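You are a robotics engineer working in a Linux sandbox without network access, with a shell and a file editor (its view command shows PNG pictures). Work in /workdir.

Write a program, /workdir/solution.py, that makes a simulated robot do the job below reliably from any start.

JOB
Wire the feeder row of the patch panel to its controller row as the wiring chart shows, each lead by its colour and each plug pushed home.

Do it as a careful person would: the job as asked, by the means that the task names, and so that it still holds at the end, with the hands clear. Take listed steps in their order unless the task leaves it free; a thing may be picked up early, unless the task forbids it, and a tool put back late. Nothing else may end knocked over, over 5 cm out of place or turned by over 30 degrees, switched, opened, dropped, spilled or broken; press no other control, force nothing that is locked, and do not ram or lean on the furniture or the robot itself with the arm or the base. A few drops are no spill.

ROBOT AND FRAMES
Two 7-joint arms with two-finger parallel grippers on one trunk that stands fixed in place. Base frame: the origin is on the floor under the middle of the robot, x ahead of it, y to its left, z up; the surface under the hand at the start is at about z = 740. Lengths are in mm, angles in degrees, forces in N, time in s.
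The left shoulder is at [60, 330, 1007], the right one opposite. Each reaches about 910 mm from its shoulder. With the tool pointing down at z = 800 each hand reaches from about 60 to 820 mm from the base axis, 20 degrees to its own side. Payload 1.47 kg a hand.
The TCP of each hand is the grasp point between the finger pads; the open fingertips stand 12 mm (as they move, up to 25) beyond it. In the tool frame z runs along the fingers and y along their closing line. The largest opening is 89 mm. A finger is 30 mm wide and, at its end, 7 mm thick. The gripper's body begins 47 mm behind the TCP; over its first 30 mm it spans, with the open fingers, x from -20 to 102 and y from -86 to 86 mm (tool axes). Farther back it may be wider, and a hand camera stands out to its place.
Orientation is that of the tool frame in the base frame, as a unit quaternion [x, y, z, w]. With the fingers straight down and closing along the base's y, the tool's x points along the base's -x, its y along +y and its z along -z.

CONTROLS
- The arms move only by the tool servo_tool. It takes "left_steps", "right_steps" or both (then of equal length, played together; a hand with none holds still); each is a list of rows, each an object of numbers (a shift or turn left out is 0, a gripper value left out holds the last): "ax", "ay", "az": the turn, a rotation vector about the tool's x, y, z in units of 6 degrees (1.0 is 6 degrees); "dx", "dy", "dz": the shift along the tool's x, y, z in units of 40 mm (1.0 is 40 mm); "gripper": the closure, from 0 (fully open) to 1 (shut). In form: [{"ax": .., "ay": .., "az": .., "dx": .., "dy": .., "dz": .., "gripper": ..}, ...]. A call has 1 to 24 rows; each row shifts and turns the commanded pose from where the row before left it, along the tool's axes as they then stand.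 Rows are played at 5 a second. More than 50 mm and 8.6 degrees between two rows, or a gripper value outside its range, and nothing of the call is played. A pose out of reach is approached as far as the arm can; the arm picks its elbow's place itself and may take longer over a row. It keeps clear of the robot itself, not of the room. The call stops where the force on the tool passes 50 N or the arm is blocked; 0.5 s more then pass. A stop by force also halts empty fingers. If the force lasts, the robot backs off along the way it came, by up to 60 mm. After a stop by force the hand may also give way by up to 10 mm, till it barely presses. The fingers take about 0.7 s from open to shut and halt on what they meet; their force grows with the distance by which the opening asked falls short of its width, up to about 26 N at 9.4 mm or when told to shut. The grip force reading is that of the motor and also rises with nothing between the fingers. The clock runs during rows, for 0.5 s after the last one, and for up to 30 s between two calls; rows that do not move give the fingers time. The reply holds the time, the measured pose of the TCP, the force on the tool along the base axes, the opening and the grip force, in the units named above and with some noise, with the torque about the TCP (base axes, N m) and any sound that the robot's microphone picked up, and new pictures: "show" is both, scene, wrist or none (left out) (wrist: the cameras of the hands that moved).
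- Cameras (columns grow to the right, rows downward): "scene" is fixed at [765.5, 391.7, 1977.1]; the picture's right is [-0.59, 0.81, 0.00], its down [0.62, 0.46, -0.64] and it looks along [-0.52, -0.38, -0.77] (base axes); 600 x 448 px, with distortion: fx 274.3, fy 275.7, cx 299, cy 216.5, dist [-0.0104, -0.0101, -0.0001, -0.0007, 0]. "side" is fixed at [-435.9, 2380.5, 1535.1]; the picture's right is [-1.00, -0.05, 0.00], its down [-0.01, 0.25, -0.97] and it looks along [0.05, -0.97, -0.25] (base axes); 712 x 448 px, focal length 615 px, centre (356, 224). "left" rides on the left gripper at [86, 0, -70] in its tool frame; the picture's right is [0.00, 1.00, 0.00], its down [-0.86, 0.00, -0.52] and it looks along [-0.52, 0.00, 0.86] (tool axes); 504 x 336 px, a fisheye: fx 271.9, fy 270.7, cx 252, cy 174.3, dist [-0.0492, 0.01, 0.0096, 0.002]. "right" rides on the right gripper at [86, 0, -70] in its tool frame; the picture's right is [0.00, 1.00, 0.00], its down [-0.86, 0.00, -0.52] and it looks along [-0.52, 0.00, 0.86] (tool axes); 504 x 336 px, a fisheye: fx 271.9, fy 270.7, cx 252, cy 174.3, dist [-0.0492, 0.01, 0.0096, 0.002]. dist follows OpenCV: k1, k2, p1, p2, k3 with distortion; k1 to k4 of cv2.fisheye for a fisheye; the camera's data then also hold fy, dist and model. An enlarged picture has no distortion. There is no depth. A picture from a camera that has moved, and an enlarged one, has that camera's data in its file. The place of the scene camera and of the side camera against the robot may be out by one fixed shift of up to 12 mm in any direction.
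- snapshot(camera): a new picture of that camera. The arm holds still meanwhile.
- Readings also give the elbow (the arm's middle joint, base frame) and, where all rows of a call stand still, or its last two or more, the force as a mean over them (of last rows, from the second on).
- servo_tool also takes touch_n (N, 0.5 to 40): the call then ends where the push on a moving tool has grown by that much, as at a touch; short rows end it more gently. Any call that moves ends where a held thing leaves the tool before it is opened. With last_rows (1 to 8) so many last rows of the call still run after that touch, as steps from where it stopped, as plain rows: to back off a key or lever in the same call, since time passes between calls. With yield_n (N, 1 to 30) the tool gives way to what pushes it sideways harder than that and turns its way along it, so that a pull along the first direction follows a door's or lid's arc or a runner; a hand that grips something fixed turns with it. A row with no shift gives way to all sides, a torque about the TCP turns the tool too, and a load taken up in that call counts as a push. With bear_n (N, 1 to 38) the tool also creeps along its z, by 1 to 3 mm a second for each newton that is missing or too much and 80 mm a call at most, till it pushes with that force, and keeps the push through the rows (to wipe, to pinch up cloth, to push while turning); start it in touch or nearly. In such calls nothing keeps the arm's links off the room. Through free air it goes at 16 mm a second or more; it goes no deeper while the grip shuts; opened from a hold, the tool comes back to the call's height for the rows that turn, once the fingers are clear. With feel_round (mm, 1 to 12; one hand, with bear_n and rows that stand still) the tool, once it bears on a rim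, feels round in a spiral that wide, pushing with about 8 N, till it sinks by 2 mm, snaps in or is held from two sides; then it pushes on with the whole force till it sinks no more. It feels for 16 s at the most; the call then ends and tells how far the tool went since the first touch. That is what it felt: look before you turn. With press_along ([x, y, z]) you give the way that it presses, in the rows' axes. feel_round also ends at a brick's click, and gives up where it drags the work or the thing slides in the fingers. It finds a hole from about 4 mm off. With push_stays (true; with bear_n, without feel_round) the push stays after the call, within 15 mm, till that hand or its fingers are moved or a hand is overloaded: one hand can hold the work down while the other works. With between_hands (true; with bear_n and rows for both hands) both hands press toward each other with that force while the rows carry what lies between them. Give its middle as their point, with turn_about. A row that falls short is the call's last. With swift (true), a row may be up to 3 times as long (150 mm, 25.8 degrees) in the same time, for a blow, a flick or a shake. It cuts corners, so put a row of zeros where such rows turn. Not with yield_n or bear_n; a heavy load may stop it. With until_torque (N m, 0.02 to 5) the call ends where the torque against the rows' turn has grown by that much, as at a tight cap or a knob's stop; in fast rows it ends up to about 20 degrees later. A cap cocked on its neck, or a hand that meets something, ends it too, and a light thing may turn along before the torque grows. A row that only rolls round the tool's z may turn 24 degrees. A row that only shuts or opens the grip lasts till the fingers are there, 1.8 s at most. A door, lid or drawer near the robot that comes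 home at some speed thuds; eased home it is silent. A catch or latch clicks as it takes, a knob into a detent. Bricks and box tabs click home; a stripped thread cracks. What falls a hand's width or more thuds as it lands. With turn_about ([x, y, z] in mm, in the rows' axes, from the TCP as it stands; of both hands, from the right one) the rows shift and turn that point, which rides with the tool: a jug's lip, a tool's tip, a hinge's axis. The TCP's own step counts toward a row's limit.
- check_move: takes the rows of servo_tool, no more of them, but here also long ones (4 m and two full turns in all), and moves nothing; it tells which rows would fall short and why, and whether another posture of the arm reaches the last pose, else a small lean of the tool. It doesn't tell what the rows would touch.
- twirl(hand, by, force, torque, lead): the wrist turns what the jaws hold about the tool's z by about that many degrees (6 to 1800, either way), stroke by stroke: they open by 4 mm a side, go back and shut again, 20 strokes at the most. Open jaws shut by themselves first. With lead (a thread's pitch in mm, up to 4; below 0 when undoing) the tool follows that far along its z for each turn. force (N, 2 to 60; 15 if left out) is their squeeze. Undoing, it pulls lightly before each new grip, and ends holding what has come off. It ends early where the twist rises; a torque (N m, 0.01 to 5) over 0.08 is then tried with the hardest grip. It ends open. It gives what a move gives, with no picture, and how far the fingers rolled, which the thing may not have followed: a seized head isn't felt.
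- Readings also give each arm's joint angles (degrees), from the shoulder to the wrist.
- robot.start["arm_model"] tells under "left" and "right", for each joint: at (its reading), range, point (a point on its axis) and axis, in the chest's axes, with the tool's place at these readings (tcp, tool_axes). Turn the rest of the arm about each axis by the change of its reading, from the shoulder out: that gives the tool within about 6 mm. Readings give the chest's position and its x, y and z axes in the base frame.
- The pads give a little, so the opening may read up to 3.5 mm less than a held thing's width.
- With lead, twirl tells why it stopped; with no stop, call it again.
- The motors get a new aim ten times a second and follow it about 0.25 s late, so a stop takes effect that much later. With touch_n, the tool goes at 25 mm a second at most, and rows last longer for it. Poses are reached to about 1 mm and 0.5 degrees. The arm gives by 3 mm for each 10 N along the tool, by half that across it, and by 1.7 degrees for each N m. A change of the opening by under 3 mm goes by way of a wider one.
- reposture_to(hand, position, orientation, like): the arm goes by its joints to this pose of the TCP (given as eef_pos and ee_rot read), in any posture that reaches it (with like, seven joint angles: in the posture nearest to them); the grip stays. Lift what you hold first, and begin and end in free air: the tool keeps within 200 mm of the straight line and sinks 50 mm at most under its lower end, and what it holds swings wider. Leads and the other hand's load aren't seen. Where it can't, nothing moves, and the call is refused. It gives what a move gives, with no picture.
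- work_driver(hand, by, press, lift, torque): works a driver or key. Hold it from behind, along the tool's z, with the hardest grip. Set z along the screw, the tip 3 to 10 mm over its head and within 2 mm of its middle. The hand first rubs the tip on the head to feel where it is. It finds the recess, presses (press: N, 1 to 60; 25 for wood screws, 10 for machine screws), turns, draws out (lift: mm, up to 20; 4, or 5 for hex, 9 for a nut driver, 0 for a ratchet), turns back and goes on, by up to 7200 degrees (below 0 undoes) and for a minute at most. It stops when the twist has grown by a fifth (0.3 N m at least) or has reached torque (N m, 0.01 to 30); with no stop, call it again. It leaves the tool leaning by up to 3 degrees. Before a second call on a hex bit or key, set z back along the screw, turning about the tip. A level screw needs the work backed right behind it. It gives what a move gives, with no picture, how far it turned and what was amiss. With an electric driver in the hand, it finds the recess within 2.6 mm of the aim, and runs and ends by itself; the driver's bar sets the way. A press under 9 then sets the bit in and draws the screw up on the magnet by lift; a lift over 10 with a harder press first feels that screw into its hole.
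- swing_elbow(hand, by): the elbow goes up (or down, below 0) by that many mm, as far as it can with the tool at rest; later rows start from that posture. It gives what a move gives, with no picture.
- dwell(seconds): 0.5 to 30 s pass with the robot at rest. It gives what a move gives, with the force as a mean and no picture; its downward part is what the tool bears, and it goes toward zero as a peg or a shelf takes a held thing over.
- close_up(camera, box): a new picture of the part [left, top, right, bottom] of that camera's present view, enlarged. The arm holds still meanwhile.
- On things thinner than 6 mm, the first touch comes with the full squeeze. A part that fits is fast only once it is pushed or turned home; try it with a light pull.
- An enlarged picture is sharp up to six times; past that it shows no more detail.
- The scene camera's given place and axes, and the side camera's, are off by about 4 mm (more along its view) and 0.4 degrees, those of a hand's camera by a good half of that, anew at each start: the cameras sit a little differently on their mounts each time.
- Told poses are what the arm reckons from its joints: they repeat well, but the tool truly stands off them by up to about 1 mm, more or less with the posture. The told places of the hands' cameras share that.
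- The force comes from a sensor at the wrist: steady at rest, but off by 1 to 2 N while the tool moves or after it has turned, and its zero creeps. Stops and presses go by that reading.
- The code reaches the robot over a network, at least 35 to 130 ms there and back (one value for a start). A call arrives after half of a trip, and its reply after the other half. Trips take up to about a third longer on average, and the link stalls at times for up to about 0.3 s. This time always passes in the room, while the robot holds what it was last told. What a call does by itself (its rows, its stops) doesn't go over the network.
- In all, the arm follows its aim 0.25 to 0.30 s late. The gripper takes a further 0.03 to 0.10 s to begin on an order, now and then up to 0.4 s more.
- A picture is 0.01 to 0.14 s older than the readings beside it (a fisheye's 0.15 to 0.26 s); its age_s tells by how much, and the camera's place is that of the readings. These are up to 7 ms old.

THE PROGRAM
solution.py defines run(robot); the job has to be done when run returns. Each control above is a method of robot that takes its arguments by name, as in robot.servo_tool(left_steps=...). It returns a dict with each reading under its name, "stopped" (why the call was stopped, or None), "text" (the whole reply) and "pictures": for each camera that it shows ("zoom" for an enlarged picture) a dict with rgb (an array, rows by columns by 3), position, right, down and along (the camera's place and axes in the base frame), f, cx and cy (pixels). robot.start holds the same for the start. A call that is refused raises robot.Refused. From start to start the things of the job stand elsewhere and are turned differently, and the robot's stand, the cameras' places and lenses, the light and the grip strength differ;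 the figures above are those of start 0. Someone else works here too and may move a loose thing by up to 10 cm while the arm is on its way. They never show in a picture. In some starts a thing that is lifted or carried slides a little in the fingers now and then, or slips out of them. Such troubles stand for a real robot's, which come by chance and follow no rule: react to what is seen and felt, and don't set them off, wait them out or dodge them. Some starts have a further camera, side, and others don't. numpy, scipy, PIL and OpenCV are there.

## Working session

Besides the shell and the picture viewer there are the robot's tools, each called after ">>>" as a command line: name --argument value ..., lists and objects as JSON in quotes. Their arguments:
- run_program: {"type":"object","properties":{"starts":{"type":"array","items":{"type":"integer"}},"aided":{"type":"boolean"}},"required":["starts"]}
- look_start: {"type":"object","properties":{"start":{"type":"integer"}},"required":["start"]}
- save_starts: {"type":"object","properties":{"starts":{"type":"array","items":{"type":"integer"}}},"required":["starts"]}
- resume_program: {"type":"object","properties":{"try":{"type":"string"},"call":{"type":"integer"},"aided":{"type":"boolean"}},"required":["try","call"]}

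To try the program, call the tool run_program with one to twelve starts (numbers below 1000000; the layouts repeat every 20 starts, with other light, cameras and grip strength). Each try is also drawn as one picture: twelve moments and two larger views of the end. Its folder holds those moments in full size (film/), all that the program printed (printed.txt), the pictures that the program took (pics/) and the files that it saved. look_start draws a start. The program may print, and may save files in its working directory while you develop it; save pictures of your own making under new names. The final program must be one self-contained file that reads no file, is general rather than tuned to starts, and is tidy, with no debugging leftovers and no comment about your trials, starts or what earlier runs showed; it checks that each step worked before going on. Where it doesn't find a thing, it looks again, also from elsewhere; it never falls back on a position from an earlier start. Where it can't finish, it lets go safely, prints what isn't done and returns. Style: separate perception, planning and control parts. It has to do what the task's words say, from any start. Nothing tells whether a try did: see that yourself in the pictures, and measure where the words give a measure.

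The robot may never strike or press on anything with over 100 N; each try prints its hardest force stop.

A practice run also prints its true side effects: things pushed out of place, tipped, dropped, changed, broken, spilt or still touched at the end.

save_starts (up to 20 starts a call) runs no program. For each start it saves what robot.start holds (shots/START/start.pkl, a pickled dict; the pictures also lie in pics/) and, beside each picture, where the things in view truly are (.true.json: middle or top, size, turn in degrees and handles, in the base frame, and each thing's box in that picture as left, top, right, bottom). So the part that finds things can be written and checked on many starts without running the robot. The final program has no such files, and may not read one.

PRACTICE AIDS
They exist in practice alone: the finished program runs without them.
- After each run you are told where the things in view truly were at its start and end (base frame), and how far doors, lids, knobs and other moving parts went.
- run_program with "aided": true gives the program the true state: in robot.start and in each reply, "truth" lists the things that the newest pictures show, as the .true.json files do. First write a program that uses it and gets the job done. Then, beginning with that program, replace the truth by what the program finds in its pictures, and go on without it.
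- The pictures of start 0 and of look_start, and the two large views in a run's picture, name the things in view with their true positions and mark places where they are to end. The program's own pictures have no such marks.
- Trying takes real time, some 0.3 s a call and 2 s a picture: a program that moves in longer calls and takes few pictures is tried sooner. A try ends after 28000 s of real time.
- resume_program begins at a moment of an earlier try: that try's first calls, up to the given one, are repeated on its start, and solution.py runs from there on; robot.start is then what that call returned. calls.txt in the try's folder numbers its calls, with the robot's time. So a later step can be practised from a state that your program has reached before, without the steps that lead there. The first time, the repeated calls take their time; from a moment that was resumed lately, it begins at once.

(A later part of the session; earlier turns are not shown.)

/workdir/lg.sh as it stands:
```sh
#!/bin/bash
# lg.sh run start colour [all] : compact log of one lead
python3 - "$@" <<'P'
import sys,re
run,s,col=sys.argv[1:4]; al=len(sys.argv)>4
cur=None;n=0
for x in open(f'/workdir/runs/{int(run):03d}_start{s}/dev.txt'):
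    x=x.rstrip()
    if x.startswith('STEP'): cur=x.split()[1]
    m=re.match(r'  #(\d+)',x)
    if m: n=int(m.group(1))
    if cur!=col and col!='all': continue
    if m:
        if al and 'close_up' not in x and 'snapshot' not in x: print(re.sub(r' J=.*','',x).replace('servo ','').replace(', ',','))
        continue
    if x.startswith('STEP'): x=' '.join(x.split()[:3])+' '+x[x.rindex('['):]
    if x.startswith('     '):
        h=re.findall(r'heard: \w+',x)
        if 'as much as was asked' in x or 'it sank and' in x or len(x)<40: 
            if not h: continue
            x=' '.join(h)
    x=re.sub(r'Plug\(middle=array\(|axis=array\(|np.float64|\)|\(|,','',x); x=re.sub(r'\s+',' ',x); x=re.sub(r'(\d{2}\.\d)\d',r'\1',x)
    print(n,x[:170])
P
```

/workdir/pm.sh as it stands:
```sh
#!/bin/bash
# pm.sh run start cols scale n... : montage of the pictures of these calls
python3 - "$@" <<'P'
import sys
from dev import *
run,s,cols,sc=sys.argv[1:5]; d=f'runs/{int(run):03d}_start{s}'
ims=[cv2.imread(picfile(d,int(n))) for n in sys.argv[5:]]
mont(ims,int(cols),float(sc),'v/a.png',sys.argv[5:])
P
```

>>> run_program --starts '[20,25,26,28,35,21,22,23,24,27,29,30]'

```text
start 20: the program ran to its end; ended at 783 s after 476 calls; force stops 0; side effects: none; picture: runs/015_start20/film.png
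truly, at the start (base frame, mm): red lead middle [511.0, -37.0, 743.0]; red plug middle [489.0, -123.0, 747.0], turned 153.0 degrees; red plug middle [454.0, -104.0, 747.0], turned 153.0 degrees; blue lead middle [397.0, 375.0, 743.0]; blue plug middle [333.0, 346.0, 747.0], turned 100.0 degrees; blue plug middle [326.0, 386.0, 747.0], turned 100.0 degrees; yellow lead middle [607.0, -57.0, 743.0]; yellow plug middle [577.0, -134.0, 747.0], turned 145.0 degrees; yellow plug middle [544.0, -111.0, 747.0], turned 145.0 degrees; green lead middle [439.0, 331.0, 743.0]; green plug middle [433.0, 419.0, 747.0], turned -9.0 degrees; green plug middle [472.0, 412.0, 747.0], turned -9.0 degrees; white lead middle [532.0, 254.0, 744.0]; white plug middle [524.0, 167.0, 747.0], turned 163.0 degrees; white plug middle [486.0, 178.0, 747.0], turned 162.0 degrees; orange lead middle [363.0, -167.0, 743.0]
truly, at the end (base frame, mm): red lead middle [302.0, 241.0, 864.0]; red plug middle [358.0, 245.0, 791.0], turned -75.0 degrees; red plug middle [292.0, 200.0, 791.0], turned 180.0 degrees; blue lead middle [316.0, 260.0, 828.0]; blue plug middle [358.0, 200.0, 791.0], turned -26.0 degrees; blue plug middle [292.0, 245.0, 791.0], turned 171.0 degrees; yellow lead middle [294.0, 131.0, 848.0]; yellow plug middle [358.0, 155.0, 791.0], turned -62.0 degrees; yellow plug middle [292.0, 65.0, 791.0], turned 154.0 degrees; green lead middle [328.0, 173.0, 829.0]; green plug middle [358.0, 110.0, 791.0], turned -61.0 degrees; green plug middle [292.0, 155.0, 792.0], turned -167.0 degrees; white lead middle [295.0, 45.0, 845.0]; white plug middle [358.0, 65.0, 791.0], turned -59.0 degrees; white plug middle [292.0, -25.0, 791.0], turned -168.0 degrees; orange lead middle [299.0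, 70.0, 830.0]
all leads are plugged home

start 25: the program ran to its end; ended at 851 s after 537 calls; force stops 0; side effects: none; picture: runs/015_start25/film.png
truly, at the start (base frame, mm): red lead middle [452.0, 6.0, 743.0]; red plug middle [468.0, -81.0, 747.0], turned 177.0 degrees; red plug middle [428.0, -79.0, 747.0], turned 177.0 degrees; blue lead middle [394.0, 336.0, 743.0]; blue plug middle [309.0, 361.0, 747.0], turned 61.0 degrees; blue plug middle [329.0, 395.0, 747.0], turned 61.0 degrees; yellow lead middle [486.0, -89.0, 743.0]; yellow plug middle [504.0, -165.0, 747.0], turned -163.0 degrees; yellow plug middle [466.0, -177.0, 747.0], turned -163.0 degrees; green lead middle [505.0, 220.0, 743.0]; green plug middle [453.0, 292.0, 747.0], turned 23.0 degrees; green plug middle [490.0, 307.0, 747.0], turned 23.0 degrees; white lead middle [430.0, 219.0, 743.0]; white plug middle [484.0, 154.0, 747.0], turned -146.0 degrees; white plug middle [450.0, 131.0, 747.0], turned -146.0 degrees; orange lead middle [427.0, -127.0, 751.0]
truly, at the end (base frame, mm): red lead middle [302.0, 241.0, 865.0]; red plug middle [358.0, 245.0, 792.0], turned -76.0 degrees; red plug middle [292.0, 200.0, 791.0], turned 180.0 degrees; blue lead middle [329.0, 262.0, 825.0]; blue plug middle [358.0, 200.0, 792.0], turned -62.0 degrees; blue plug middle [292.0, 245.0, 791.0], turned -167.0 degrees; yellow lead middle [300.0, 133.0, 850.0]; yellow plug middle [358.0, 155.0, 791.0], turned -119.0 degrees; yellow plug middle [292.0, 65.0, 791.0], turned 158.0 degrees; green lead middle [328.0, 173.0, 831.0]; green plug middle [358.0, 110.0, 791.0], turned -62.0 degrees; green plug middle [292.0, 155.0, 791.0], turned -168.0 degrees; white lead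 middle [299.0, 47.0, 849.0]; white plug middle [358.0, 65.0, 791.0], turned -68.0 degrees; white plug middle [292.0, -25.0, 792.0], turned -172.0 degrees; orange lead middle [309.0, 43.0, 806.0]
red lead: a plug would not go home
orange lead: the left fingers closed to 0 mm, not on a plug
orange lead: the left fingers closed to 0 mm, not on a plug
all leads are plugged home

start 26: the program ran to its end; ended at 759 s after 489 calls; force stops 0; side effects: none; picture: runs/015_start26/film.png
truly, at the start (base frame, mm): red lead middle [554.0, -131.0, 743.0]; red plug middle [591.0, -211.0, 747.0], turned -168.0 degrees; red plug middle [552.0, -219.0, 747.0], turned -168.0 degrees; blue lead middle [464.0, 263.0, 743.0]; blue plug middle [380.0, 236.0, 747.0], turned 95.0 degrees; blue plug middle [377.0, 276.0, 747.0], turned 95.0 degrees; yellow lead middle [696.0, -164.0, 743.0]; yellow plug middle [685.0, -254.0, 747.0], turned 147.0 degrees; yellow plug middle [651.0, -232.0, 747.0], turned 147.0 degrees; green lead middle [597.0, 138.0, 744.0]; green plug middle [546.0, 211.0, 747.0], turned 24.0 degrees; green plug middle [585.0, 224.0, 747.0], turned 22.0 degrees; white lead middle [605.0, 62.0, 744.0]; white plug middle [575.0, -19.0, 747.0], turned 150.0 degrees; white plug middle [553.0, -6.0, 747.0], turned 153.0 degrees; orange lead middle [444.0, -330.0, 743.0]
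truly, at the end (base frame, mm): red lead middle [402.0, 142.0, 863.0]; red plug middle [458.0, 145.0, 791.0], turned -76.0 degrees; red plug middle [392.0, 100.0, 791.0], turned -179.0 degrees; blue lead middle [428.0, 162.0, 828.0]; blue plug middle [458.0, 100.0, 792.0], turned -62.0 degrees; blue plug middle [392.0, 145.0, 791.0], turned -166.0 degrees; yellow lead middle [393.0, 21.0, 854.0]; yellow plug middle [458.0, 55.0, 792.0], turned -64.0 degrees; yellow plug middle [392.0, -35.0, 791.0], turned -169.0 degrees; green lead middle [428.0, 73.0, 831.0]; green plug middle [458.0, 10.0, 791.0], turned -77.0 degrees; green plug middle [392.0, 55.0, 791.0], turned -152.0 degrees; white lead middle [395.0, -55.0, 846.0]; white plug middle [458.0, -35.0, 792.0], turned -62.0 degrees; white plug middle [392.0, -125.0, 792.0], turned -166.0 degrees; orange lead middle [411.0, -27.0, 831.0]
all leads are plugged home

start 28: the program ran to its end; ended at 1174 s after 816 calls; force stops 0; side effects: none; picture: runs/015_start28/film.png
truly, at the start (base frame, mm): red lead middle [413.0, -124.0, 745.0]; red plug middle [482.0, -179.0, 747.0], turned -141.0 degrees; red plug middle [451.0, -204.0, 747.0], turned -142.0 degrees; blue lead middle [479.0, 352.0, 743.0]; blue plug middle [395.0, 327.0, 747.0], turned 94.0 degrees; blue plug middle [392.0, 367.0, 747.0], turned 94.0 degrees; yellow lead middle [459.0, 22.0, 743.0]; yellow plug middle [470.0, -65.0, 747.0], turned 174.0 degrees; yellow plug middle [430.0, -61.0, 747.0], turned 174.0 degrees; green lead middle [489.0, 233.0, 753.0]; green plug middle [464.0, 294.0, 747.0], turned -4.0 degrees; green plug middle [503.0, 291.0, 747.0], turned -4.0 degrees; white lead middle [500.0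, 260.0, 745.0]; white plug middle [536.0, 180.0, 747.0], turned -169.0 degrees; white plug middle [496.0, 172.0, 747.0], turned -170.0 degrees; orange lead middle [379.0, -176.0, 746.0]
truly, at the end (base frame, mm): red lead middle [303.0, 239.0, 866.0]; red plug middle [358.0, 245.0, 792.0], turned -85.0 degrees; red plug middle [292.0, 200.0, 791.0], turned -168.0 degrees; blue lead middle [329.0, 262.0, 827.0]; blue plug middle [358.0, 200.0, 792.0], turned -64.0 degrees; blue plug middle [292.0, 245.0, 792.0], turned -168.0 degrees; yellow lead middle [297.0, 125.0, 860.0]; yellow plug middle [358.0, 155.0, 792.0], turned -73.0 degrees; yellow plug middle [292.0, 65.0, 792.0], turned -173.0 degrees; green lead middle [311.0, 159.0, 833.0]; green plug middle [358.0, 110.0, 791.0], turned -41.0 degrees; green plug middle [292.0, 155.0, 791.0], turned -126.0 degrees; white lead middle [363.0, 31.0, 808.0]; white plug middle [411.0, 38.0, 750.0], turned 127.0 degrees; white plug middle [292.0, -25.0, 791.0], turned 10.0 degrees; orange lead middle [327.0, 71.0, 815.0]
green lead: the right fingers closed to 0 mm, not on a plug
white lead: a pin did not find its hole
white lead: a plug would not go home
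white lead: a plug would not go home
white lead: a plug would not go home
white lead: a plug would not go home
white lead: a plug would not go home
white lead: a plug would not go home
white lead: a plug would not go home
white lead: a plug would not go home
white lead: a plug would not go home
white lead: a plug would not go home
white lead: a plug would not go home
white lead: a plug would not go home
white lead: a plug would not go home
white lead: a plug would not go home
white lead: a plug would not go home
white lead: a plug would not go home
white lead: a plug would not go home
white lead: a plug would not go home
white lead: a plug would not go home
not done: the white lead

start 35: the program ran to its end; ended at 819 s after 522 calls; force stops 0; side effects: none; picture: runs/015_start35/film.png
truly, at the start (base frame, mm): red lead middle [586.0, -21.0, 743.0]; red plug middle [639.0, -90.0, 747.0], turned -154.0 degrees; red plug middle [603.0, -108.0, 747.0], turned -154.0 degrees; blue lead middle [587.0, 378.0, 743.0]; blue plug middle [514.0, 330.0, 747.0], turned 110.0 degrees; blue plug middle [500.0, 367.0, 747.0], turned 110.0 degrees; yellow lead middle [721.0, -188.0, 743.0]; yellow plug middle [696.0, -272.0, 747.0], turned 151.0 degrees; yellow plug middle [662.0, -253.0, 747.0], turned 151.0 degrees; green lead middle [586.0, 248.0, 743.0]; green plug middle [604.0, 335.0, 747.0], turned -27.0 degrees; green plug middle [640.0, 317.0, 747.0], turned -27.0 degrees; white lead middle [684.0, 208.0, 743.0]; white plug middle [686.0, 119.0, 747.0], turned 168.0 degrees; white plug middle [647.0, 128.0, 747.0], turned 168.0 degrees; orange lead middle [529.0, -217.0, 743.0]
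truly, at the end (base frame, mm): red lead middle [451.0, 197.0, 860.0]; red plug middle [508.0, 195.0, 791.0], turned -69.0 degrees; red plug middle [442.0, 150.0, 791.0], turned 161.0 degrees; blue lead middle [475.0, 211.0, 829.0]; blue plug middle [508.0, 150.0, 791.0], turned -40.0 degrees; blue plug middle [442.0, 195.0, 792.0], turned -175.0 degrees; yellow lead middle [443.0, 81.0, 848.0]; yellow plug middle [508.0, 105.0, 791.0], turned -67.0 degrees; yellow plug middle [442.0, 15.0, 792.0], turned 165.0 degrees; green lead middle [476.0, 120.0, 823.0]; green plug middle [508.0, 60.0, 791.0], turned -23.0 degrees; green plug middle [442.0, 105.0, 791.0], turned -176.0 degrees; white lead middle [445.0, -5.0, 843.0]; white plug middle [508.0, 15.0, 791.0], turned -35.0 degrees; white plug middle [442.0, -75.0, 791.0], turned -176.0 degrees; orange lead middle [483.0, 39.0, 851.0]
green lead: something lies in the fingers' way
all leads are plugged home

start 21: the program ran to its end; ended at 796 s after 525 calls; force stops 0; side effects: none; picture: runs/015_start21/film.png
truly, at the start (base frame, mm): red lead middle [632.0, -220.0, 745.0]; red plug middle [634.0, -308.0, 747.0], turned 170.0 degrees; red plug middle [594.0, -300.0, 747.0], turned 168.0 degrees; blue lead middle [482.0, 177.0, 743.0]; blue plug middle [394.0, 170.0, 747.0], turned 82.0 degrees; blue plug middle [400.0, 210.0, 747.0], turned 82.0 degrees; yellow lead middle [681.0, -246.0, 743.0]; yellow plug middle [738.0, -314.0, 747.0], turned -153.0 degrees; yellow plug middle [702.0, -332.0, 747.0], turned -155.0 degrees; green lead middle [680.0, 139.0, 743.0]; green plug middle [622.0, 205.0, 747.0], turned 28.0 degrees; green plug middle [657.0, 224.0, 747.0],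 turned 29.0 degrees; white lead middle [583.0, -17.0, 743.0]; white plug middle [635.0, -87.0, 747.0], turned -154.0 degrees; white plug middle [599.0, -105.0, 747.0], turned -154.0 degrees; orange lead middle [581.0, -327.0, 743.0]
truly, at the end (base frame, mm): red lead middle [475.0, -17.0, 826.0]; red plug middle [442.0, 0.0, 792.0], turned -9.0 degrees; red plug middle [508.0, 45.0, 791.0], turned -138.0 degrees; blue lead middle [451.0, 1.0, 860.0]; blue plug middle [442.0, 45.0, 791.0], turned 14.0 degrees; blue plug middle [508.0, 0.0, 792.0], turned -109.0 degrees; yellow lead middle [485.0, -122.0, 828.0]; yellow plug middle [442.0, -135.0, 792.0], turned -8.0 degrees; yellow plug middle [508.0, -45.0, 791.0], turned -129.0 degrees; green lead middle [450.0, -92.0, 857.0]; green plug middle [442.0, -45.0, 792.0], turned 18.0 degrees; green plug middle [508.0, -90.0, 791.0], turned -110.0 degrees; white lead middle [495.0, -212.0, 818.0]; white plug middle [442.0, -225.0, 791.0], turned -8.0 degrees; white plug middle [508.0, -135.0, 791.0], turned -145.0 degrees; orange lead middle [443.0, -154.0, 843.0]
red lead: something lies in the fingers' way
all leads are plugged home

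start 22: the program ran to its end; ended at 757 s after 496 calls; force stops 0; side effects: none; picture: runs/015_start22/film.png
truly, at the start (base frame, mm): red lead middle [550.0, -317.0, 743.0]; red plug middle [569.0, -404.0, 747.0], turned 180.0 degrees; red plug middle [529.0, -403.0, 747.0], turned 180.0 degrees; blue lead middle [486.0, 221.0, 745.0]; blue plug middle [421.0, 209.0, 747.0], turned 117.0 degrees; blue plug middle [403.0, 244.0, 747.0], turned 117.0 degrees; yellow lead middle [607.0, -228.0, 743.0]; yellow plug middle [658.0, -300.0, 747.0], turned -159.0 degrees; yellow plug middle [620.0, -315.0, 747.0], turned -159.0 degrees; green lead middle [514.0, 155.0, 743.0]; green plug middle [511.0, 243.0, 747.0], turned -11.0 degrees; green plug middle [550.0, 235.0, 747.0], turned -11.0 degrees; white lead middle [557.0, -50.0, 743.0]; white plug middle [620.0, -111.0, 747.0], turned -147.0 degrees; white plug middle [586.0, -133.0, 747.0], turned -147.0 degrees; orange lead middle [484.0, -366.0, 743.0]
truly, at the end (base frame, mm): red lead middle [426.0, -17.0, 827.0]; red plug middle [392.0, 0.0, 792.0], turned -14.0 degrees; red plug middle [458.0, 45.0, 791.0], turned -122.0 degrees; blue lead middle [399.0, 17.0, 859.0]; blue plug middle [392.0, 45.0, 791.0], turned -11.0 degrees; blue plug middle [458.0, 0.0, 791.0], turned -126.0 degrees; yellow lead middle [438.0, -123.0, 825.0]; yellow plug middle [392.0, -135.0, 791.0], turned -15.0 degrees; yellow plug middle [458.0, -45.0, 791.0], turned -111.0 degrees; green lead middle [402.0, -86.0, 864.0]; green plug middle [392.0, -45.0, 792.0], turned 7.0 degrees; green plug middle [458.0, -90.0, 791.0], turned -105.0 degrees; white lead middle [451.0, -210.0, 816.0]; white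 plug middle [392.0, -225.0, 791.0], turned -10.0 degrees; white plug middle [458.0, -135.0, 791.0], turned -110.0 degrees; orange lead middle [400.0, -164.0, 844.0]
all leads are plugged home

start 23: the program ran to its end; ended at 766 s after 494 calls; force stops 0; side effects: none; picture: runs/015_start23/film.png
truly, at the start (base frame, mm): red lead middle [480.0, -67.0, 743.0]; red plug middle [521.0, -144.0, 747.0], turned -163.0 degrees; red plug middle [482.0, -156.0, 747.0], turned -163.0 degrees; blue lead middle [470.0, 356.0, 743.0]; blue plug middle [382.0, 356.0, 747.0], turned 77.0 degrees; blue plug middle [391.0, 395.0, 747.0], turned 77.0 degrees; yellow lead middle [451.0, -202.0, 743.0]; yellow plug middle [519.0, -258.0, 747.0], turned -143.0 degrees; yellow plug middle [487.0, -283.0, 747.0], turned -144.0 degrees; green lead middle [540.0, 132.0, 743.0]; green plug middle [518.0, 218.0, 747.0], turned 1.0 degrees; green plug middle [558.0, 218.0, 747.0], turned 1.0 degrees; white lead middle [489.0, 105.0, 743.0]; white plug middle [536.0, 30.0, 747.0], turned -161.0 degrees; white plug middle [498.0, 17.0, 747.0], turned -161.0 degrees; orange lead middle [396.0, -210.0, 745.0]
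truly, at the end (base frame, mm): red lead middle [352.0, 194.0, 864.0]; red plug middle [408.0, 195.0, 791.0], turned -77.0 degrees; red plug middle [342.0, 150.0, 792.0], turned 174.0 degrees; blue lead middle [378.0, 213.0, 827.0]; blue plug middle [408.0, 150.0, 791.0], turned -66.0 degrees; blue plug middle [342.0, 195.0, 791.0], turned -165.0 degrees; yellow lead middle [345.0, 78.0, 854.0]; yellow plug middle [408.0, 105.0, 791.0], turned -74.0 degrees; yellow plug middle [342.0, 15.0, 791.0], turned -180.0 degrees; green lead middle [378.0, 122.0, 829.0]; green plug middle [408.0, 60.0, 791.0], turned -54.0 degrees; green plug middle [342.0, 105.0, 791.0], turned -170.0 degrees; white lead middle [346.0, -5.0, 846.0]; white plug middle [408.0, 15.0, 791.0], turned -65.0 degrees; white plug middle [342.0, -75.0, 791.0], turned -165.0 degrees; orange lead middle [359.0, 19.0, 817.0]
green lead: a plug would not go home
all leads are plugged home

start 24: the program ran to its end; ended at 727 s after 487 calls; force stops 0; side effects: none; picture: runs/015_start24/film.png
truly, at the start (base frame, mm): red lead middle [591.0, -137.0, 743.0]; red plug middle [574.0, -223.0, 747.0], turned 156.0 degrees; red plug middle [537.0, -207.0, 747.0], turned 156.0 degrees; blue lead middle [472.0, 221.0, 743.0]; blue plug middle [387.0, 244.0, 747.0], turned 58.0 degrees; blue plug middle [408.0, 278.0, 747.0], turned 58.0 degrees; yellow lead middle [722.0, -44.0, 743.0]; yellow plug middle [702.0, -130.0, 747.0], turned 153.0 degrees; yellow plug middle [666.0, -111.0, 747.0], turned 153.0 degrees; green lead middle [603.0, 183.0, 743.0]; green plug middle [543.0, 249.0, 747.0], turned 32.0 degrees; green plug middle [576.0, 266.0, 747.0], turned 30.0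 degrees; white lead middle [636.0, 174.0, 744.0]; white plug middle [639.0, 77.0, 747.0], turned 172.0 degrees; white plug middle [572.0, 113.0, 747.0], turned 153.0 degrees; orange lead middle [541.0, -311.0, 743.0]
truly, at the end (base frame, mm): red lead middle [402.0, 140.0, 865.0]; red plug middle [458.0, 145.0, 792.0], turned -74.0 degrees; red plug middle [392.0, 100.0, 791.0], turned 179.0 degrees; blue lead middle [425.0, 162.0, 829.0]; blue plug middle [458.0, 100.0, 791.0], turned -54.0 degrees; blue plug middle [392.0, 145.0, 792.0], turned -162.0 degrees; yellow lead middle [395.0, 28.0, 855.0]; yellow plug middle [458.0, 55.0, 791.0], turned -73.0 degrees; yellow plug middle [392.0, -35.0, 792.0], turned 178.0 degrees; green lead middle [428.0, 73.0, 829.0]; green plug middle [458.0, 10.0, 792.0], turned -60.0 degrees; green plug middle [392.0, 55.0, 791.0], turned -167.0 degrees; white lead middle [395.0, -55.0, 847.0]; white plug middle [458.0, -35.0, 791.0], turned -61.0 degrees; white plug middle [392.0, -125.0, 792.0], turned -167.0 degrees; orange lead middle [409.0, -28.0, 827.0]
all leads are plugged home

start 27: the program ran to its end; ended at 799 s after 493 calls; force stops 0; side effects: none; picture: runs/015_start27/film.png
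truly, at the start (base frame, mm): red lead middle [606.0, -169.0, 743.0]; red plug middle [608.0, -259.0, 747.0], turned 149.0 degrees; red plug middle [574.0, -238.0, 747.0], turned 149.0 degrees; blue lead middle [470.0, 305.0, 743.0]; blue plug middle [390.0, 329.0, 747.0], turned 57.0 degrees; blue plug middle [403.0, 367.0, 747.0], turned 59.0 degrees; yellow lead middle [632.0, -50.0, 743.0]; yellow plug middle [665.0, -132.0, 747.0], turned -171.0 degrees; yellow plug middle [626.0, -138.0, 747.0], turned -171.0 degrees; green lead middle [588.0, 124.0, 743.0]; green plug middle [554.0, 205.0, 747.0], turned 10.0 degrees; green plug middle [594.0, 212.0, 747.0], turned 10.0 degrees; white lead middle [614.0, 119.0, 743.0]; white plug middle [610.0, 31.0, 747.0], turned 165.0 degrees; white plug middle [571.0, 42.0, 747.0], turned 165.0 degrees; orange lead middle [533.0, -171.0, 743.0]
truly, at the end (base frame, mm): red lead middle [399.0, 180.0, 863.0]; red plug middle [458.0, 195.0, 791.0], turned -51.0 degrees; red plug middle [392.0, 150.0, 791.0], turned -167.0 degrees; blue lead middle [428.0, 212.0, 826.0]; blue plug middle [458.0, 150.0, 792.0], turned -63.0 degrees; blue plug middle [392.0, 195.0, 792.0], turned -165.0 degrees; yellow lead middle [398.0, 74.0, 860.0]; yellow plug middle [458.0, 105.0, 791.0], turned -74.0 degrees; yellow plug middle [392.0, 15.0, 792.0], turned -171.0 degrees; green lead middle [428.0, 122.0, 834.0]; green plug middle [458.0, 60.0, 792.0], turned -54.0 degrees; green plug middle [392.0, 105.0, 791.0], turned -167.0 degrees; white lead middle [396.0, -7.0, 850.0]; white plug middle [458.0, 15.0, 792.0], turned -66.0 degrees; white plug middle [392.0, -75.0, 791.0], turned -162.0 degrees; orange lead middle [400.0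, 21.0, 833.0]
yellow lead: a plug would not go home
all leads are plugged home

start 29: the program ran to its end; ended at 1732 s after 1003 calls; force stops 0; side effects: none; picture: runs/015_start29/film.png
truly, at the start (base frame, mm): red lead middle [495.0, -182.0, 743.0]; red plug middle [479.0, -269.0, 747.0], turned 160.0 degrees; red plug middle [443.0, -253.0, 747.0], turned 153.0 degrees; blue lead middle [332.0, 322.0, 743.0]; blue plug middle [254.0, 283.0, 747.0], turned 104.0 degrees; blue plug middle [244.0, 321.0, 747.0], turned 104.0 degrees; yellow lead middle [603.0, -64.0, 743.0]; yellow plug middle [599.0, -152.0, 747.0], turned 164.0 degrees; yellow plug middle [560.0, -140.0, 747.0], turned 164.0 degrees; green lead middle [453.0, 130.0, 746.0]; green plug middle [446.0, 186.0, 747.0], turned 32.0 degrees; green plug middle [480.0, 207.0, 747.0], turned 32.0 degrees; white lead middle [519.0, 171.0, 744.0]; white plug middle [491.0, 88.0, 747.0], turned 150.0 degrees; white plug middle [457.0, 108.0, 747.0], turned 150.0 degrees; orange lead middle [424.0, -183.0, 743.0]
truly, at the end (base frame, mm): red lead middle [302.0, 191.0, 864.0]; red plug middle [358.0, 195.0, 792.0], turned -74.0 degrees; red plug middle [292.0, 150.0, 791.0], turned -179.0 degrees; blue lead middle [328.0, 212.0, 827.0]; blue plug middle [358.0, 150.0, 791.0], turned -58.0 degrees; blue plug middle [292.0, 195.0, 791.0], turned -167.0 degrees; yellow lead middle [296.0, 77.0, 856.0]; yellow plug middle [358.0, 105.0, 791.0], turned -74.0 degrees; yellow plug middle [292.0, 15.0, 791.0], turned -177.0 degrees; green lead middle [475.0, 48.0, 747.0]; green plug middle [480.0, 113.0, 747.0], turned 13.0 degrees; green plug middle [529.0, 110.0,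 747.0], turned 10.0 degrees; white lead middle [295.0, -6.0, 847.0]; white plug middle [358.0, 15.0, 792.0], turned -53.0 degrees; white plug middle [292.0, -75.0, 791.0], turned -169.0 degrees; orange lead middle [312.0, 23.0, 832.0]
blue lead: something lies in the fingers' way
green lead: its free plug was not seen hanging
green lead: its free plug was not seen hanging
green lead: its free plug was not seen hanging
green lead: its free plug was not seen hanging
green lead: its free plug was not seen hanging
green lead: its free plug was not seen hanging
green lead: its free plug was not seen hanging
green lead: its free plug was not seen hanging
green lead: its free plug was not seen hanging
green lead: its free plug was not seen hanging
green lead: its free plug was not seen hanging
green lead: its free plug was not seen hanging
green lead: its free plug was not seen hanging
green lead: its free plug was not seen hanging
green lead: its free plug was not seen hanging
green lead: its free plug was not seen hanging
green lead: its free plug was not seen hanging
green lead: its free plug was not seen hanging
green lead: its free plug was not seen hanging
green lead: its free plug was not seen hanging
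green lead: its free plug was not seen hanging
green lead: its free plug was not seen hanging
green lead: its free plug was not seen hanging
not done: the green lead

start 30: the program ran to its end; ended at 829 s after 542 calls; force stops 0; side effects: none; picture: runs/015_start30/film.png
truly, at the start (base frame, mm): red lead middle [529.0, -102.0, 743.0]; red plug middle [575.0, -174.0, 747.0], turned -154.0 degrees; red plug middle [540.0, -191.0, 747.0], turned -154.0 degrees; blue lead middle [493.0, 339.0, 743.0]; blue plug middle [412.0, 307.0, 747.0], turned 99.0 degrees; blue plug middle [406.0, 347.0, 747.0], turned 99.0 degrees; yellow lead middle [649.0, -180.0, 743.0]; yellow plug middle [705.0, -248.0, 747.0], turned -154.0 degrees; yellow plug middle [669.0, -266.0, 747.0], turned -154.0 degrees; green lead middle [529.0, 206.0, 743.0]; green plug middle [543.0, 295.0, 747.0], turned -30.0 degrees; green plug middle [577.0, 275.0, 747.0], turned -30.0 degrees; white lead middle [546.0, 50.0, 743.0]; white plug middle [586.0, -29.0, 747.0], turned -166.0 degrees; white plug middle [547.0, -38.0, 747.0], turned -166.0 degrees; orange lead middle [470.0, -274.0, 743.0]
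truly, at the end (base frame, mm): red lead middle [403.0, 148.0, 860.0]; red plug middle [458.0, 145.0, 792.0], turned -83.0 degrees; red plug middle [392.0, 100.0, 791.0], turned 168.0 degrees; blue lead middle [428.0, 162.0, 826.0]; blue plug middle [458.0, 100.0, 791.0], turned -63.0 degrees; blue plug middle [392.0, 145.0, 792.0], turned -166.0 degrees; yellow lead middle [398.0, 24.0, 860.0]; yellow plug middle [458.0, 55.0, 791.0], turned -76.0 degrees; yellow plug middle [392.0, -35.0, 791.0], turned -173.0 degrees; green lead middle [424.0, 71.0, 833.0]; green plug middle [458.0, 10.0, 791.0], turned -48.0 degrees; green plug middle [392.0, 55.0, 792.0], turned -154.0 degrees; white lead middle [398.0, -64.0, 859.0]; white plug middle [458.0, -35.0, 791.0], turned -76.0 degrees; white plug middle [392.0, -125.0, 792.0], turned -177.0 degrees; orange lead middle [438.0, -7.0, 841.0]
green lead: something lies in the fingers' way
all leads are plugged home
```

```bash
cd /workdir; for s in 20 21 22 23 24 25 26 27 28 29 30 35; do echo $s $(grep -h '^gap' runs/015_start$s/dev.txt | awk '{printf "%s/%s ", $2,$3}'); done; ./lg.sh 15 28 white | sed -n '/STEP white 0/,$p;/STEP white {0}/,$p' | grep -v pushed | head -36 | cut -c1-130; ./lg.sh 15 29 green | head -24 | cut -c1-130
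```

```text
20 -0.13/0.87 -0.5/0.7 -0.03/0.69 -0.72/0.84 0.93/0.91 -0.87/0.69 0.09/0.91 0.46/0.89 0.1/0.84 0.16/0.84 -0.25/0.82 0.64/0.89 0.15/0.69 -0.01/0.8
21 -0.01/0.92 -0.16/0.93 -0.07/0.93 -0.08/0.62 0.58/0.96 -0.22/0.95 0.56/0.98 0.13/0.91 0.7/0.96 -1.1/0.84 0.78/0.94 -1.04/0.85 -0.78/0.62 1.06/0.96
22 0.1/0.9 0.06/0.71 -1.13/0.83 0.75/0.82 -0.12/0.83 -0.17/0.74 -0.88/0.76 0.34/0.62 0.45/0.93 -0.91/0.89 0.41/0.95 -1.1/0.75 -0.72/0.75 -1.37/0.78
23 -0.73/0.88 -1.16/0.73 0.51/0.95 -0.97/0.71 -0.63/0.93 -1.25/0.73 -1.19/0.56 -1.02/0.78 -0.62/0.79 -0.37/0.64 -1.69/0.75 -1.1/0.83 -0.09/0.87 -0.18/0.82
24 0.39/0.89 -0.85/0.77 -0.3/0.74 0.87/0.86 -0.91/0.81 0.54/0.83 -0.37/0.83 0.16/0.87 0.94/0.65 -0.95/0.85 0.86/0.96 1.05/0.84 0.44/0.85 0.23/0.96
25 0.16/0.96 0.79/0.88 -0.06/0.94 0.41/0.94 0.2/0.86 -0.97/0.79 0.42/0.83 0.98/0.94 0.45/0.83 -0.14/0.9 0.74/0.82 0.56/0.94 0.51/0.9 -0.05/0.94
26 -0.29/0.85 0.66/0.93 -0.11/0.89 -0.92/0.89 -0.1/0.91 -1.13/0.71 0.13/0.62 0.38/0.98 0.09/0.96 0.19/0.89 1.12/0.91 -0.92/0.83 0.34/0.89 0.48/0.82
27 0.47/0.9 0.63/0.89 -0.54/0.88 -1.23/0.74 -1.15/0.82 0.15/0.84 0.21/0.71 -1.03/0.58 0.96/0.92 -0.34/0.82 -0.71/0.74 -0.22/0.85 -0.22/0.86 0.71/0.83
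28 0.78/0.91 1.03/0.91 -0.82/0.78 0.69/0.91 -0.99/0.79 -1.37/0.8 -0.46/0.91 0.23/0.94 0.78/0.87 0.64/0.91 1.15/0.93 -0.3/0.85 -0.13/0.87
29 -1.08/0.84 -0.57/0.84 -0.17/0.91 0.41/0.89 0.39/0.94 -0.46/0.83 0.11/0.92 -0.51/0.77 1.09/0.96 -0.42/0.8 -0.16/0.84 0.37/0.88
30 0.27/0.91 -0.92/0.8 -0.4/0.88 0.77/0.95 0.69/0.93 0.1/0.83 -0.29/0.91 0.06/0.96 -0.06/0.93 -0.29/0.83 0.42/0.96 0.43/0.95 0.89/0.87 0.11/0.8
35 1.27/0.98 -0.84/0.82 -0.59/0.82 -0.21/0.86 -0.4/0.87 -0.55/0.86 0.73/0.89 -0.51/0.87 -0.08/0.94 -0.65/0.91 -0.5/0.82 -0.26/0.95 -0.18/0.96 0.27/0.92
491 STEP white {0} []
493 held left [ 1.81 0.39 20.0] 33.8 tip [18.5 0.04 44.9] 0.8
495 held left [ 1.6 0.77 20.3 ] 35.4 tip [18.9 -0.1 44.7] 0.64
495 hole [-0.08 -0.06 0.18]
497 entered -2.5 [0.1 0.8 0.7] [ 0.47 -0.05 2.33]
498  ['the left tool went since the first touch: [3.4 -3.3 -4.7]']
498 felt 2.5 [2.6 3.1 7. ] [ 4.25 -3.51 -2.72]
500 >> white lead: a pin did not find its hole
500 STEP white {0} []
502 held left [-1.13 0.19 16.3] 34.0 tip [15.6 -0.56 41.1] 0.34
504 held left [-3.22 0.54 12.7] 35.2 tip [14.0 -0.32 37.2] 0.33
504 hole [-0.02 0.13 -0.09]
506 entered 3.5 [0. 0.5 0.4] [ 0.18 -0.11 -3.42]
517 >> white lead: a plug would not go home
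517 STEP white {0} []
519 held left [-0.78 0.66 16.9 ] 35.4 tip [16.5 -0.13 41.3] 0.31
521 held left [-3.88 0.25 13.5] 35.1 tip [13.3 -0.53 38.1 ] 0.28
521 hole [ 0.15 -0.11 -0.14]
523 entered 8.4 [-0.7 0.2 0.1] [ 0.09 -0.57 -8.26]
533 >> white lead: a plug would not go home
533 STEP white {0} []
535 held left [ 0.45 0.67 18.4] 35.5 tip [17.8 -0.08 42.9 ] 0.25
537 held left [-0.27 0.95 16.8] 37.1 tip [17.8 0.05 40.7] 0.23
537 hole [ 0.2 -0.29 -0.05]
539 entered 7.7 [ 0. -0.1 0.4] [ 0.73 -0.08 -7.62]
549 >> white lead: a plug would not go home
549 STEP white {0} []
551 held left [-0.52 0.9 17.9] 33.5 tip [16.0 0.07 42.9] 0.29
553 held left [-0.35 0.76 16.8] 35.0 tip [16.8 -0.01 41.4] 0.23
553 hole [ 0.05 -0.18 0.09]
555 entered 8.0 [ 0.2 -0.3 0.3] [-0.01 0.3 -8.06]
565 >> white lead: a plug would not go home
565 STEP white {0} []
567 held left [-0.92 1.44 18. ] 33.9 tip [15.8 0.38 42.8] 0.36
569 held left [-0.47 0.54 17.3] 36.5 tip [17.3 -0.41 41.4] 0.22
569 hole [ 0.01 -0.15 0.12]
184 STEP green set []
184 candidate green 0.99 [482.4 203.4 747.9] [-0.5 0.87 0. ]
187 confirm [446.1 182.4 746.6] [-0.52 0.86 0.03] 0.95 0.0
188 confirm [480.2 203.4 746.8] [-0.53 0.85 0.02] 0.99 0.0
189 confirm [459.9 136.5 747.8] [-0.67 -0.74 -0. ] 0.3 0.3
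189 pick left -1.0 [446.1 182.4 746.6] [-0.52 0.86 0.03] [-0.28 -0.29 1.02 1.12 0.49 0.5 0.41 0.51]
191 confirm [446.4 184.0 746.8] [-0.52 0.85 0.03] 0.97 0.0
194 STEP green set ['left']
197 hanging None
199 hanging None
201 hanging None
204 hanging None
206 hanging None
208 hanging None
211 hanging None
213 hanging None
215 hanging None
216 >> green lead: its free plug was not seen hanging
218 STEP green set ['left']
221 hanging None
223 hanging None
225 hanging None
228 hanging None
230 hanging None
```

```bash
cd /workdir && ./pm.sh 15 28 4 0.6 493 495 502 504 && cp v/a.png v/b.png && ./pm.sh 15 29 4 0.6 186 197 204 221 && python3 -c "
import cv2,numpy as np
a,b=cv2.imread('v/b.png'),cv2.imread('v/a.png');w=max(a.shape[1],b.shape[1]);f=lambda x:np.pad(x,((0,0),(0,w-x.shape[1]),(0,0)));cv2.imwrite('v/a.png',np.vstack([f(a),f(b)]))"; ./lg.sh 15 28 white all | grep -A14 '^491 STEP' | cut -c1-120
```

```text
491 STEP white {0} []
  #492 t=737.8 L n=9  p=[366.8,70.1,891.0] F=[0.2,-0.5,0.0] op=14.0
493 held left [ 1.81 0.39 20.0] 33.8 tip [18.5 0.04 44.9] 0.8
  #494 t=741.7 L n=16  p=[367.2,69.3,833.9] F=[0.0,-0.4,-0.1] op=14.0
495 held left [ 1.6 0.77 20.3 ] 35.4 tip [18.9 -0.1 44.7] 0.64
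495 hole [-0.08 -0.06 0.18]
  #496 t=743.0 L n=3  p=[368.0,69.8,831.2] F=[-0.1,-0.6,-0.3] op=14.0
  #497 t=744.5 L n=8 {'touch_n': 9} p=[368.4,69.8,830.6] F=[0.0,0.2,0.4] op=14.0
497 entered -2.5 [0.1 0.8 0.7] [ 0.47 -0.05 2.33]
  #498 t=761.7 L n=3 {'bear_n': 14,'feel_round': 4} p=[372.0,66.2,825.6] F=[2.5,2.5,6.7] op=13.7
498  ['the left tool went since the first touch: [3.4 -3.3 -4.7]']
498 felt 2.5 [2.6 3.1 7. ] [ 4.25 -3.51 -2.72]
  #499 t=763.7 L n=7  p=[368.5,65.0,847.2] F=[0.0,-0.2,-0.4] op=13.7
  #500 t=765.5 L n=6  p=[372.7,66.6,936.2] F=[0.1,0.0,-0.2] op=13.7
500 >> white lead: a pin did not find its hole
```

View /workdir/v/a.png

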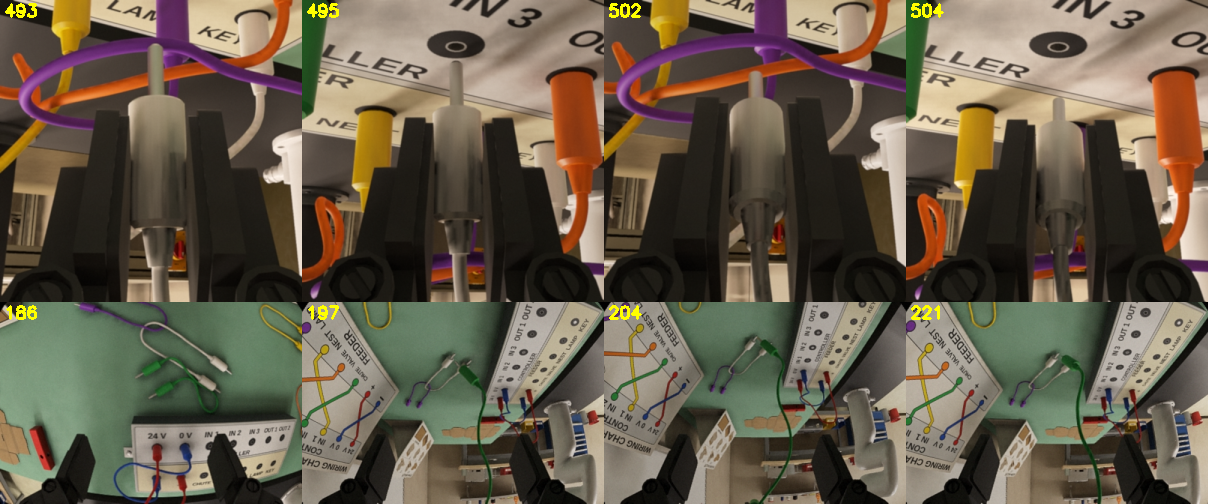

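```bash
cd /workdir && grep -A1 -E '^  #(496|497|498) ' runs/015_start28/dev.txt | cut -c1-420; for s in 20 21 22 23 24 25 26 27 28 29 30 35; do echo $s $(grep -h -E '^(entered|felt)' runs/015_start$s/dev.txt | head -17 | awk '{printf "%s%s ", ($1=="felt"?"f":""),$2}'); done; for x in "25 red" "23 green" "27 yellow"; do ./lg.sh 15 $x | grep -B14 "would not" | cut -c1-110; done
```

```text
  #496 t=743.0 servo L n=3  p=[368.0, 69.8, 831.2] F=[-0.1, -0.6, -0.3] op=14.0 J=[13, 15, 13, 125, 28, 64, 38]
  #497 t=744.5 servo L n=8 {'touch_n': 9} p=[368.4, 69.8, 830.6] F=[0.0, 0.2, 0.4] op=14.0 J=[13, 15, 13, 125, 28, 65, 38]
       ["stopped in row 5 (left hand): the force on the tool changed by as much as was asked; the commanded pose now lies on the row's line, as far along as the tool got"]
--
  #498 t=761.7 servo L n=3 {'bear_n': 14, 'feel_round': 4} p=[372.0, 66.2, 825.6] F=[2.5, 2.5, 6.7] op=13.7 J=[13, 16, 13, 124, 28, 64, 38]
       ['the left tool went since the first touch: [3.4, -3.3, -4.7]']
20 2.0 f15.4 6.4 1.5 f15.8 6.5 7.8 6.2 7.5 6.0 1.7 f15.9 7.2 6.8 7.2 7.0 0.4
21 6.4 6.6 6.8 6.7 5.1 7.2 6.4 7.0 6.1 6.6 6.6 5.4 6.8 6.6
22 0.4 f10.0 7.5 4.9 7.9 1.3 f14.9 7.4 1.0 f15.2 7.0 6.1 7.5 4.6 7.1 6.2 7.5
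23 6.2 5.5 6.2 5.0 5.9 -0.5 f9.0 0.6 f15.0 6.5 6.3 6.2 0.6 f15.2 -3.3 f13.1 6.8
24 5.0 6.6 6.4 6.0 5.4 5.4 1.1 f15.0 5.5 4.5 5.6 5.2 6.5 5.6 6.5
25 5.7 7.2 7.0 6.8 6.5 6.4 6.6 7.2 6.6 1.8 f15.6 6.3 7.1 6.7 7.3 0.9 f14.6
26 6.4 5.9 1.7 f14.6 5.2 1.0 f15.0 5.6 1.3 f15.5 5.5 6.7 5.6 0.9 f13.8 6.3 7.1
27 1.5 f14.6 6.9 1.6 f15.2 7.0 1.5 f15.6 6.4 1.0 f15.4 1.6 f15.2 7.3 -0.3 f10.4 6.9
28 5.8 7.7 1.9 f15.6 7.0 7.3 -1.5 f14.6 6.3 6.4 6.6 7.4 7.1 6.9 6.8 -2.5 f2.5
29 0.9 f15.9 5.9 1.8 f16.0 5.2 7.4 1.6 f15.3 1.9 f16.0 0.5 f15.0 7.5 4.8 1.3 f15.1
30 0.9 f10.0 7.1 5.6 5.0 6.4 1.4 f14.9 1.2 f15.6 5.7 1.1 f15.2 7.0 1.0 f10.7 6.8
35 7.2 6.6 2.1 f15.9 7.7 6.2 1.2 f15.9 7.4 -0.3 f9.1 6.9 5.0 7.2 6.8 1.1 f15.7
145 heard: snap
145 pushed 15.2 [-0.7 -0.2 6.4] [ 0.41 -0.2 -15.2] ['heard: snap']
146 gap -0.06 0.94
150 STEP red {0} []
152 held left [ 4.59 1.45 22.2] 38.8 tip [23.4 1.56 45.6] 0.94
154 held left [ 4.78 1.67 22.9] 40.6 tip [24.3 1.7 45.7] 0.94
154 hole [-0.02 -0.41 0.5 ]
156 entered 6.8 [0.8 0.8 3.9] [ 0.8 0.3 -7.33]
157 pushed 8.6 [1.2 0.4 3.7] [ 0.5 0.2 -9.13] []
158 pushed 9.3 [-1.2 -0.1 11.5] [ 0.49 0.2 -9.76] []
159 pushed 10.1 [-1.8 1. 15. ] [ 0.59 0.24 -10.5] []
160 pushed 11.4 [-3.6 1.3 20.3] [ 0.66 -0. -11.8] []
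161 pushed 11.8 [-3. 1.2 19.6] [ 0.66 -0. -12.2] []
162 pushed 12.3 [-2.2 0.6 21.3] [ 0.48 0.12 -12.7] []
164 >> red lead: a plug would not go home
207 heard: snap
207 pushed 16.3 [-1.1 -0.2 11.7] [ 0.45 1.01 -16.1] ['heard: snap']
208 gap -0.63 0.93
212 STEP green {0} []
214 held left [ 4.08 -0.91 21.6] 38.5 tip [22.7 -0.53 45.1] 0.78
216 held left [ 3.44 -0.87 22.0] 39.9 tip [22.6 -0.5 45.0] 0.75
216 hole [-0.23 -0.64 1.1 ]
218 entered -0.5 [-1.1 2.6 1.1] [ 0.94 -0.33 -0.62]
219 felt 9.0 [-1.1 2. 2.3] [ 1.37 0.75 -10.1]
220 pushed 9.0 [-2.3 3.2 6.8] [ 1.35 0.62 -10.0] []
221 pushed 9.0 [-3. 2.9 13.5] [ 1.2 0.67 -10.1] []
222 pushed 9.6 [-3.8 3.4 17.3] [ 1.17 0.65 -10.7] []
223 pushed 10.5 [-3.5 2.5 21. ] [ 1.31 0.48 -11.5] []
224 pushed 10.8 [-3.6 2.3 21.7] [ 1.34 0.48 -11.8] []
226 >> green lead: a plug would not go home
332 pushed 11.5 [-2.3 -2. 9.7] [ 0.26 -0.19 -11.7] []
333 heard: snap
333 pushed 14.1 [-0.3 -0.5 7.8] [ 0.25 -0.18 -14.3] ['heard: snap']
334 gap 0.96 0.92
338 STEP yellow {0} []
340 held left [ 3.21 -0.09 22.1 ] 38.6 tip [21.9 -0.39 45.5] 0.88
342 held left [ 3.71 -0.74 22.9] 38.4 tip [22.3 -0.89 46.4] 0.75
342 hole [ 0.18 -0.79 0.5 ]
344 entered -0.3 [0.3 0. 0.9] [ 0.01 -0.14 -0.24]
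345 felt 10.4 [-0.4 -0.1 1.1] [ 2.61 1.91 -10.9]
346 pushed 10.4 [-2. 1.2 7.7] [ 2.62 1.86 -10.8] []
347 pushed 10.5 [-3.4 2.3 12.8] [ 2.73 1.83 -10.9] []
348 pushed 10.7 [-3.3 2.3 15.9] [ 2.66 1.73 -11.1] []
349 pushed 11.8 [-4. 2.2 21.4] [ 2.36 1.82 -12.2] []
351 >> yellow lead: a plug would not go home
```

```bash
cd /workdir && for x in "35 green" "21 red" "29 blue" "30 green"; do ./lg.sh 15 $x all | grep -B15 "lies in" | grep -E "pick|confirm|touch|bear" | cut -c1-125; echo; done; cat runs/015_start*/dev.txt | grep '^held' | awk '{print int($NF*10)/10}' | sort | uniq -c | tr '\n' ' '; ./lg.sh 15 25 orange | grep -E "near|>>|held" | cut -c1-100
```

```text
166 pick left 1.0 [627.0 316.7 748.2] [0.67 0.75 0.01] [0.73 1.08]
168 confirm [630.0 319.3 749.0] [0.67 0.74 0.04] 1.0 0.41
  #170 t=269.9 L n=6 {'touch_n': 7} p=[631.5,318.5,779.0] F=[0.0,-0.1,1.3] op=20.3
  #171 t=271.8 L n=6 {'bear_n': 3} p=[630.5,319.2,777.5] F=[0.5,0.4,2.3] op=44.1
  #174 t=276.2 L n=7 {'touch_n': 7} p=[631.0,319.0,779.0] F=[0.1,0.0,1.1] op=19.9
  #175 t=278.0 L n=6 {'bear_n': 3} p=[630.2,319.2,777.6] F=[0.1,0.5,2.1] op=44.5
  #178 t=281.8 L n=7 {'touch_n': 7} p=[631.3,320.0,778.7] F=[-0.4,-0.1,1.0] op=20.3
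  #179 t=283.8 L n=6 {'bear_n': 3} p=[630.6,319.2,777.5] F=[0.4,0.2,2.2] op=44.8

373 pick right 1.0 [ 591.4 -289.8 747.8] [-0.1 -0.99 -0.02] [0.42 0.52 1.22 1.32]
375 confirm [ 591.6 -288.9 748.7] [-0.1 -0.99 0.03] 0.97 0.42
  #377 t=565.6 R n=6 {'touch_n': 7} p=[592.2,-289.4,778.6] F=[0.5,0.0,0.8] op=20.4
  #378 t=567.6 R n=6 {'bear_n': 3} p=[591.5,-288.9,776.7] F=[-0.5,-0.1,1.7] op=44.7
  #381 t=571.9 R n=7 {'touch_n': 7} p=[592.5,-288.8,778.5] F=[0.2,0.0,0.8] op=20.1
  #382 t=573.9 R n=6 {'bear_n': 3} p=[591.7,-288.1,777.1] F=[0.2,-0.4,1.8] op=44.4
  #385 t=578.2 R n=7 {'touch_n': 7} p=[592.6,-289.1,778.5] F=[-0.1,-0.3,1.2] op=20.4
  #386 t=580.0 R n=6 {'bear_n': 3} p=[591.6,-288.3,777.2] F=[0.2,-1.1,2.0] op=44.1

  #43 t=75.3 L n=6 {'bear_n': 3} p=[256.9,281.6,791.7] F=[0.0,0.0,0.1] op=24.4
  #46 t=79.1 L n=6 {'touch_n': 7} p=[256.3,282.0,784.8] F=[-0.1,-0.1,0.1] op=20.4
  #47 t=80.5 L n=6 {'bear_n': 3} p=[256.4,282.0,784.9] F=[0.0,-0.1,0.0] op=24.4
  #50 t=83.8 L n=7 {'touch_n': 7} p=[256.5,282.2,787.2] F=[-0.1,0.0,0.0] op=20.4
  #51 t=85.2 L n=6 {'bear_n': 3} p=[256.7,282.3,786.2] F=[0.0,0.0,-0.2] op=24.4

201 pick left -1.0 [555.9 277.1 747.9] [-0.68 -0.73 -0. ] [0.86 0.78]
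203 confirm [561.1 282.1 747.9] [-0.68 -0.73 0.01] 0.71 0.43
  #205 t=307.3 L n=7 {'touch_n': 7} p=[562.0,281.5,778.8] F=[0.1,-0.3,0.4] op=20.3
  #206 t=309.1 L n=6 {'bear_n': 3} p=[560.4,282.5,777.0] F=[0.3,0.3,1.5] op=44.1
  #209 t=313.5 L n=7 {'touch_n': 7} p=[562.0,281.6,778.6] F=[0.3,0.3,0.8] op=19.9
  #210 t=315.3 L n=6 {'bear_n': 3} p=[562.0,282.0,777.3] F=[0.0,0.2,3.7] op=44.1
  #213 t=319.5 L n=6 {'touch_n': 7} p=[562.0,281.5,778.2] F=[-0.1,0.2,-0.1] op=19.5
  #214 t=321.4 L n=6 {'bear_n': 3} p=[561.1,281.8,777.5] F=[0.6,-0.1,2.3] op=43.7

     12 0.2      18 0.3       9 0.4       2 0.5       6 0.6      34 0.7     172 0.8     290 0.9 263  near [502.8 -7.01 866.7 ] [-0.17 0.43 -0.89] 0.97
265 >> orange lead: the left fingers closed to 0 mm not on a plug
277  near [485.8 -19.2 857.0] [ 0.34 0.27 -0.9 ] 0.94
280 held left [-0.34 1.88 17.2 ] 32.4 tip [15.7 1.85 42.5] 0.57
289  near [505.9 -16.5 851.1] [-0.05 0.44 -0.9 ] 0.86
291 >> orange lead: the left fingers closed to 0 mm not on a plug
301  near [483.4 -22.0 853.3] [ 0.33 0.1 -0.94] 0.94
304 held left [ 4.95 1.5 25.0] 38.0 tip [23.4 1.35 48.7] 0.91
313  near [499.4 10.0 827.3] [-0.22 0.21 -0.95] 0.84
316 held right [ 4.32 -0.78 23.0] 37.5 tip [22.5 -1.19 46.8] 0.89
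318 held right [ 4.25 -1.46 23.0] 37.6 tip [22.5 -1.84 46.8] 0.84
320 held right [ 4.59 -0.9 23.7] 37.1 tip [22.6 -1.28 47.6] 0.96
333 held left [ 4.98 1.65 25.2] 39.2 tip [23.9 1.51 48.4] 0.92
335 held left [ 4.83 1.59 25.5] 40.1 tip [24.1 1.44 48.5] 0.9
```

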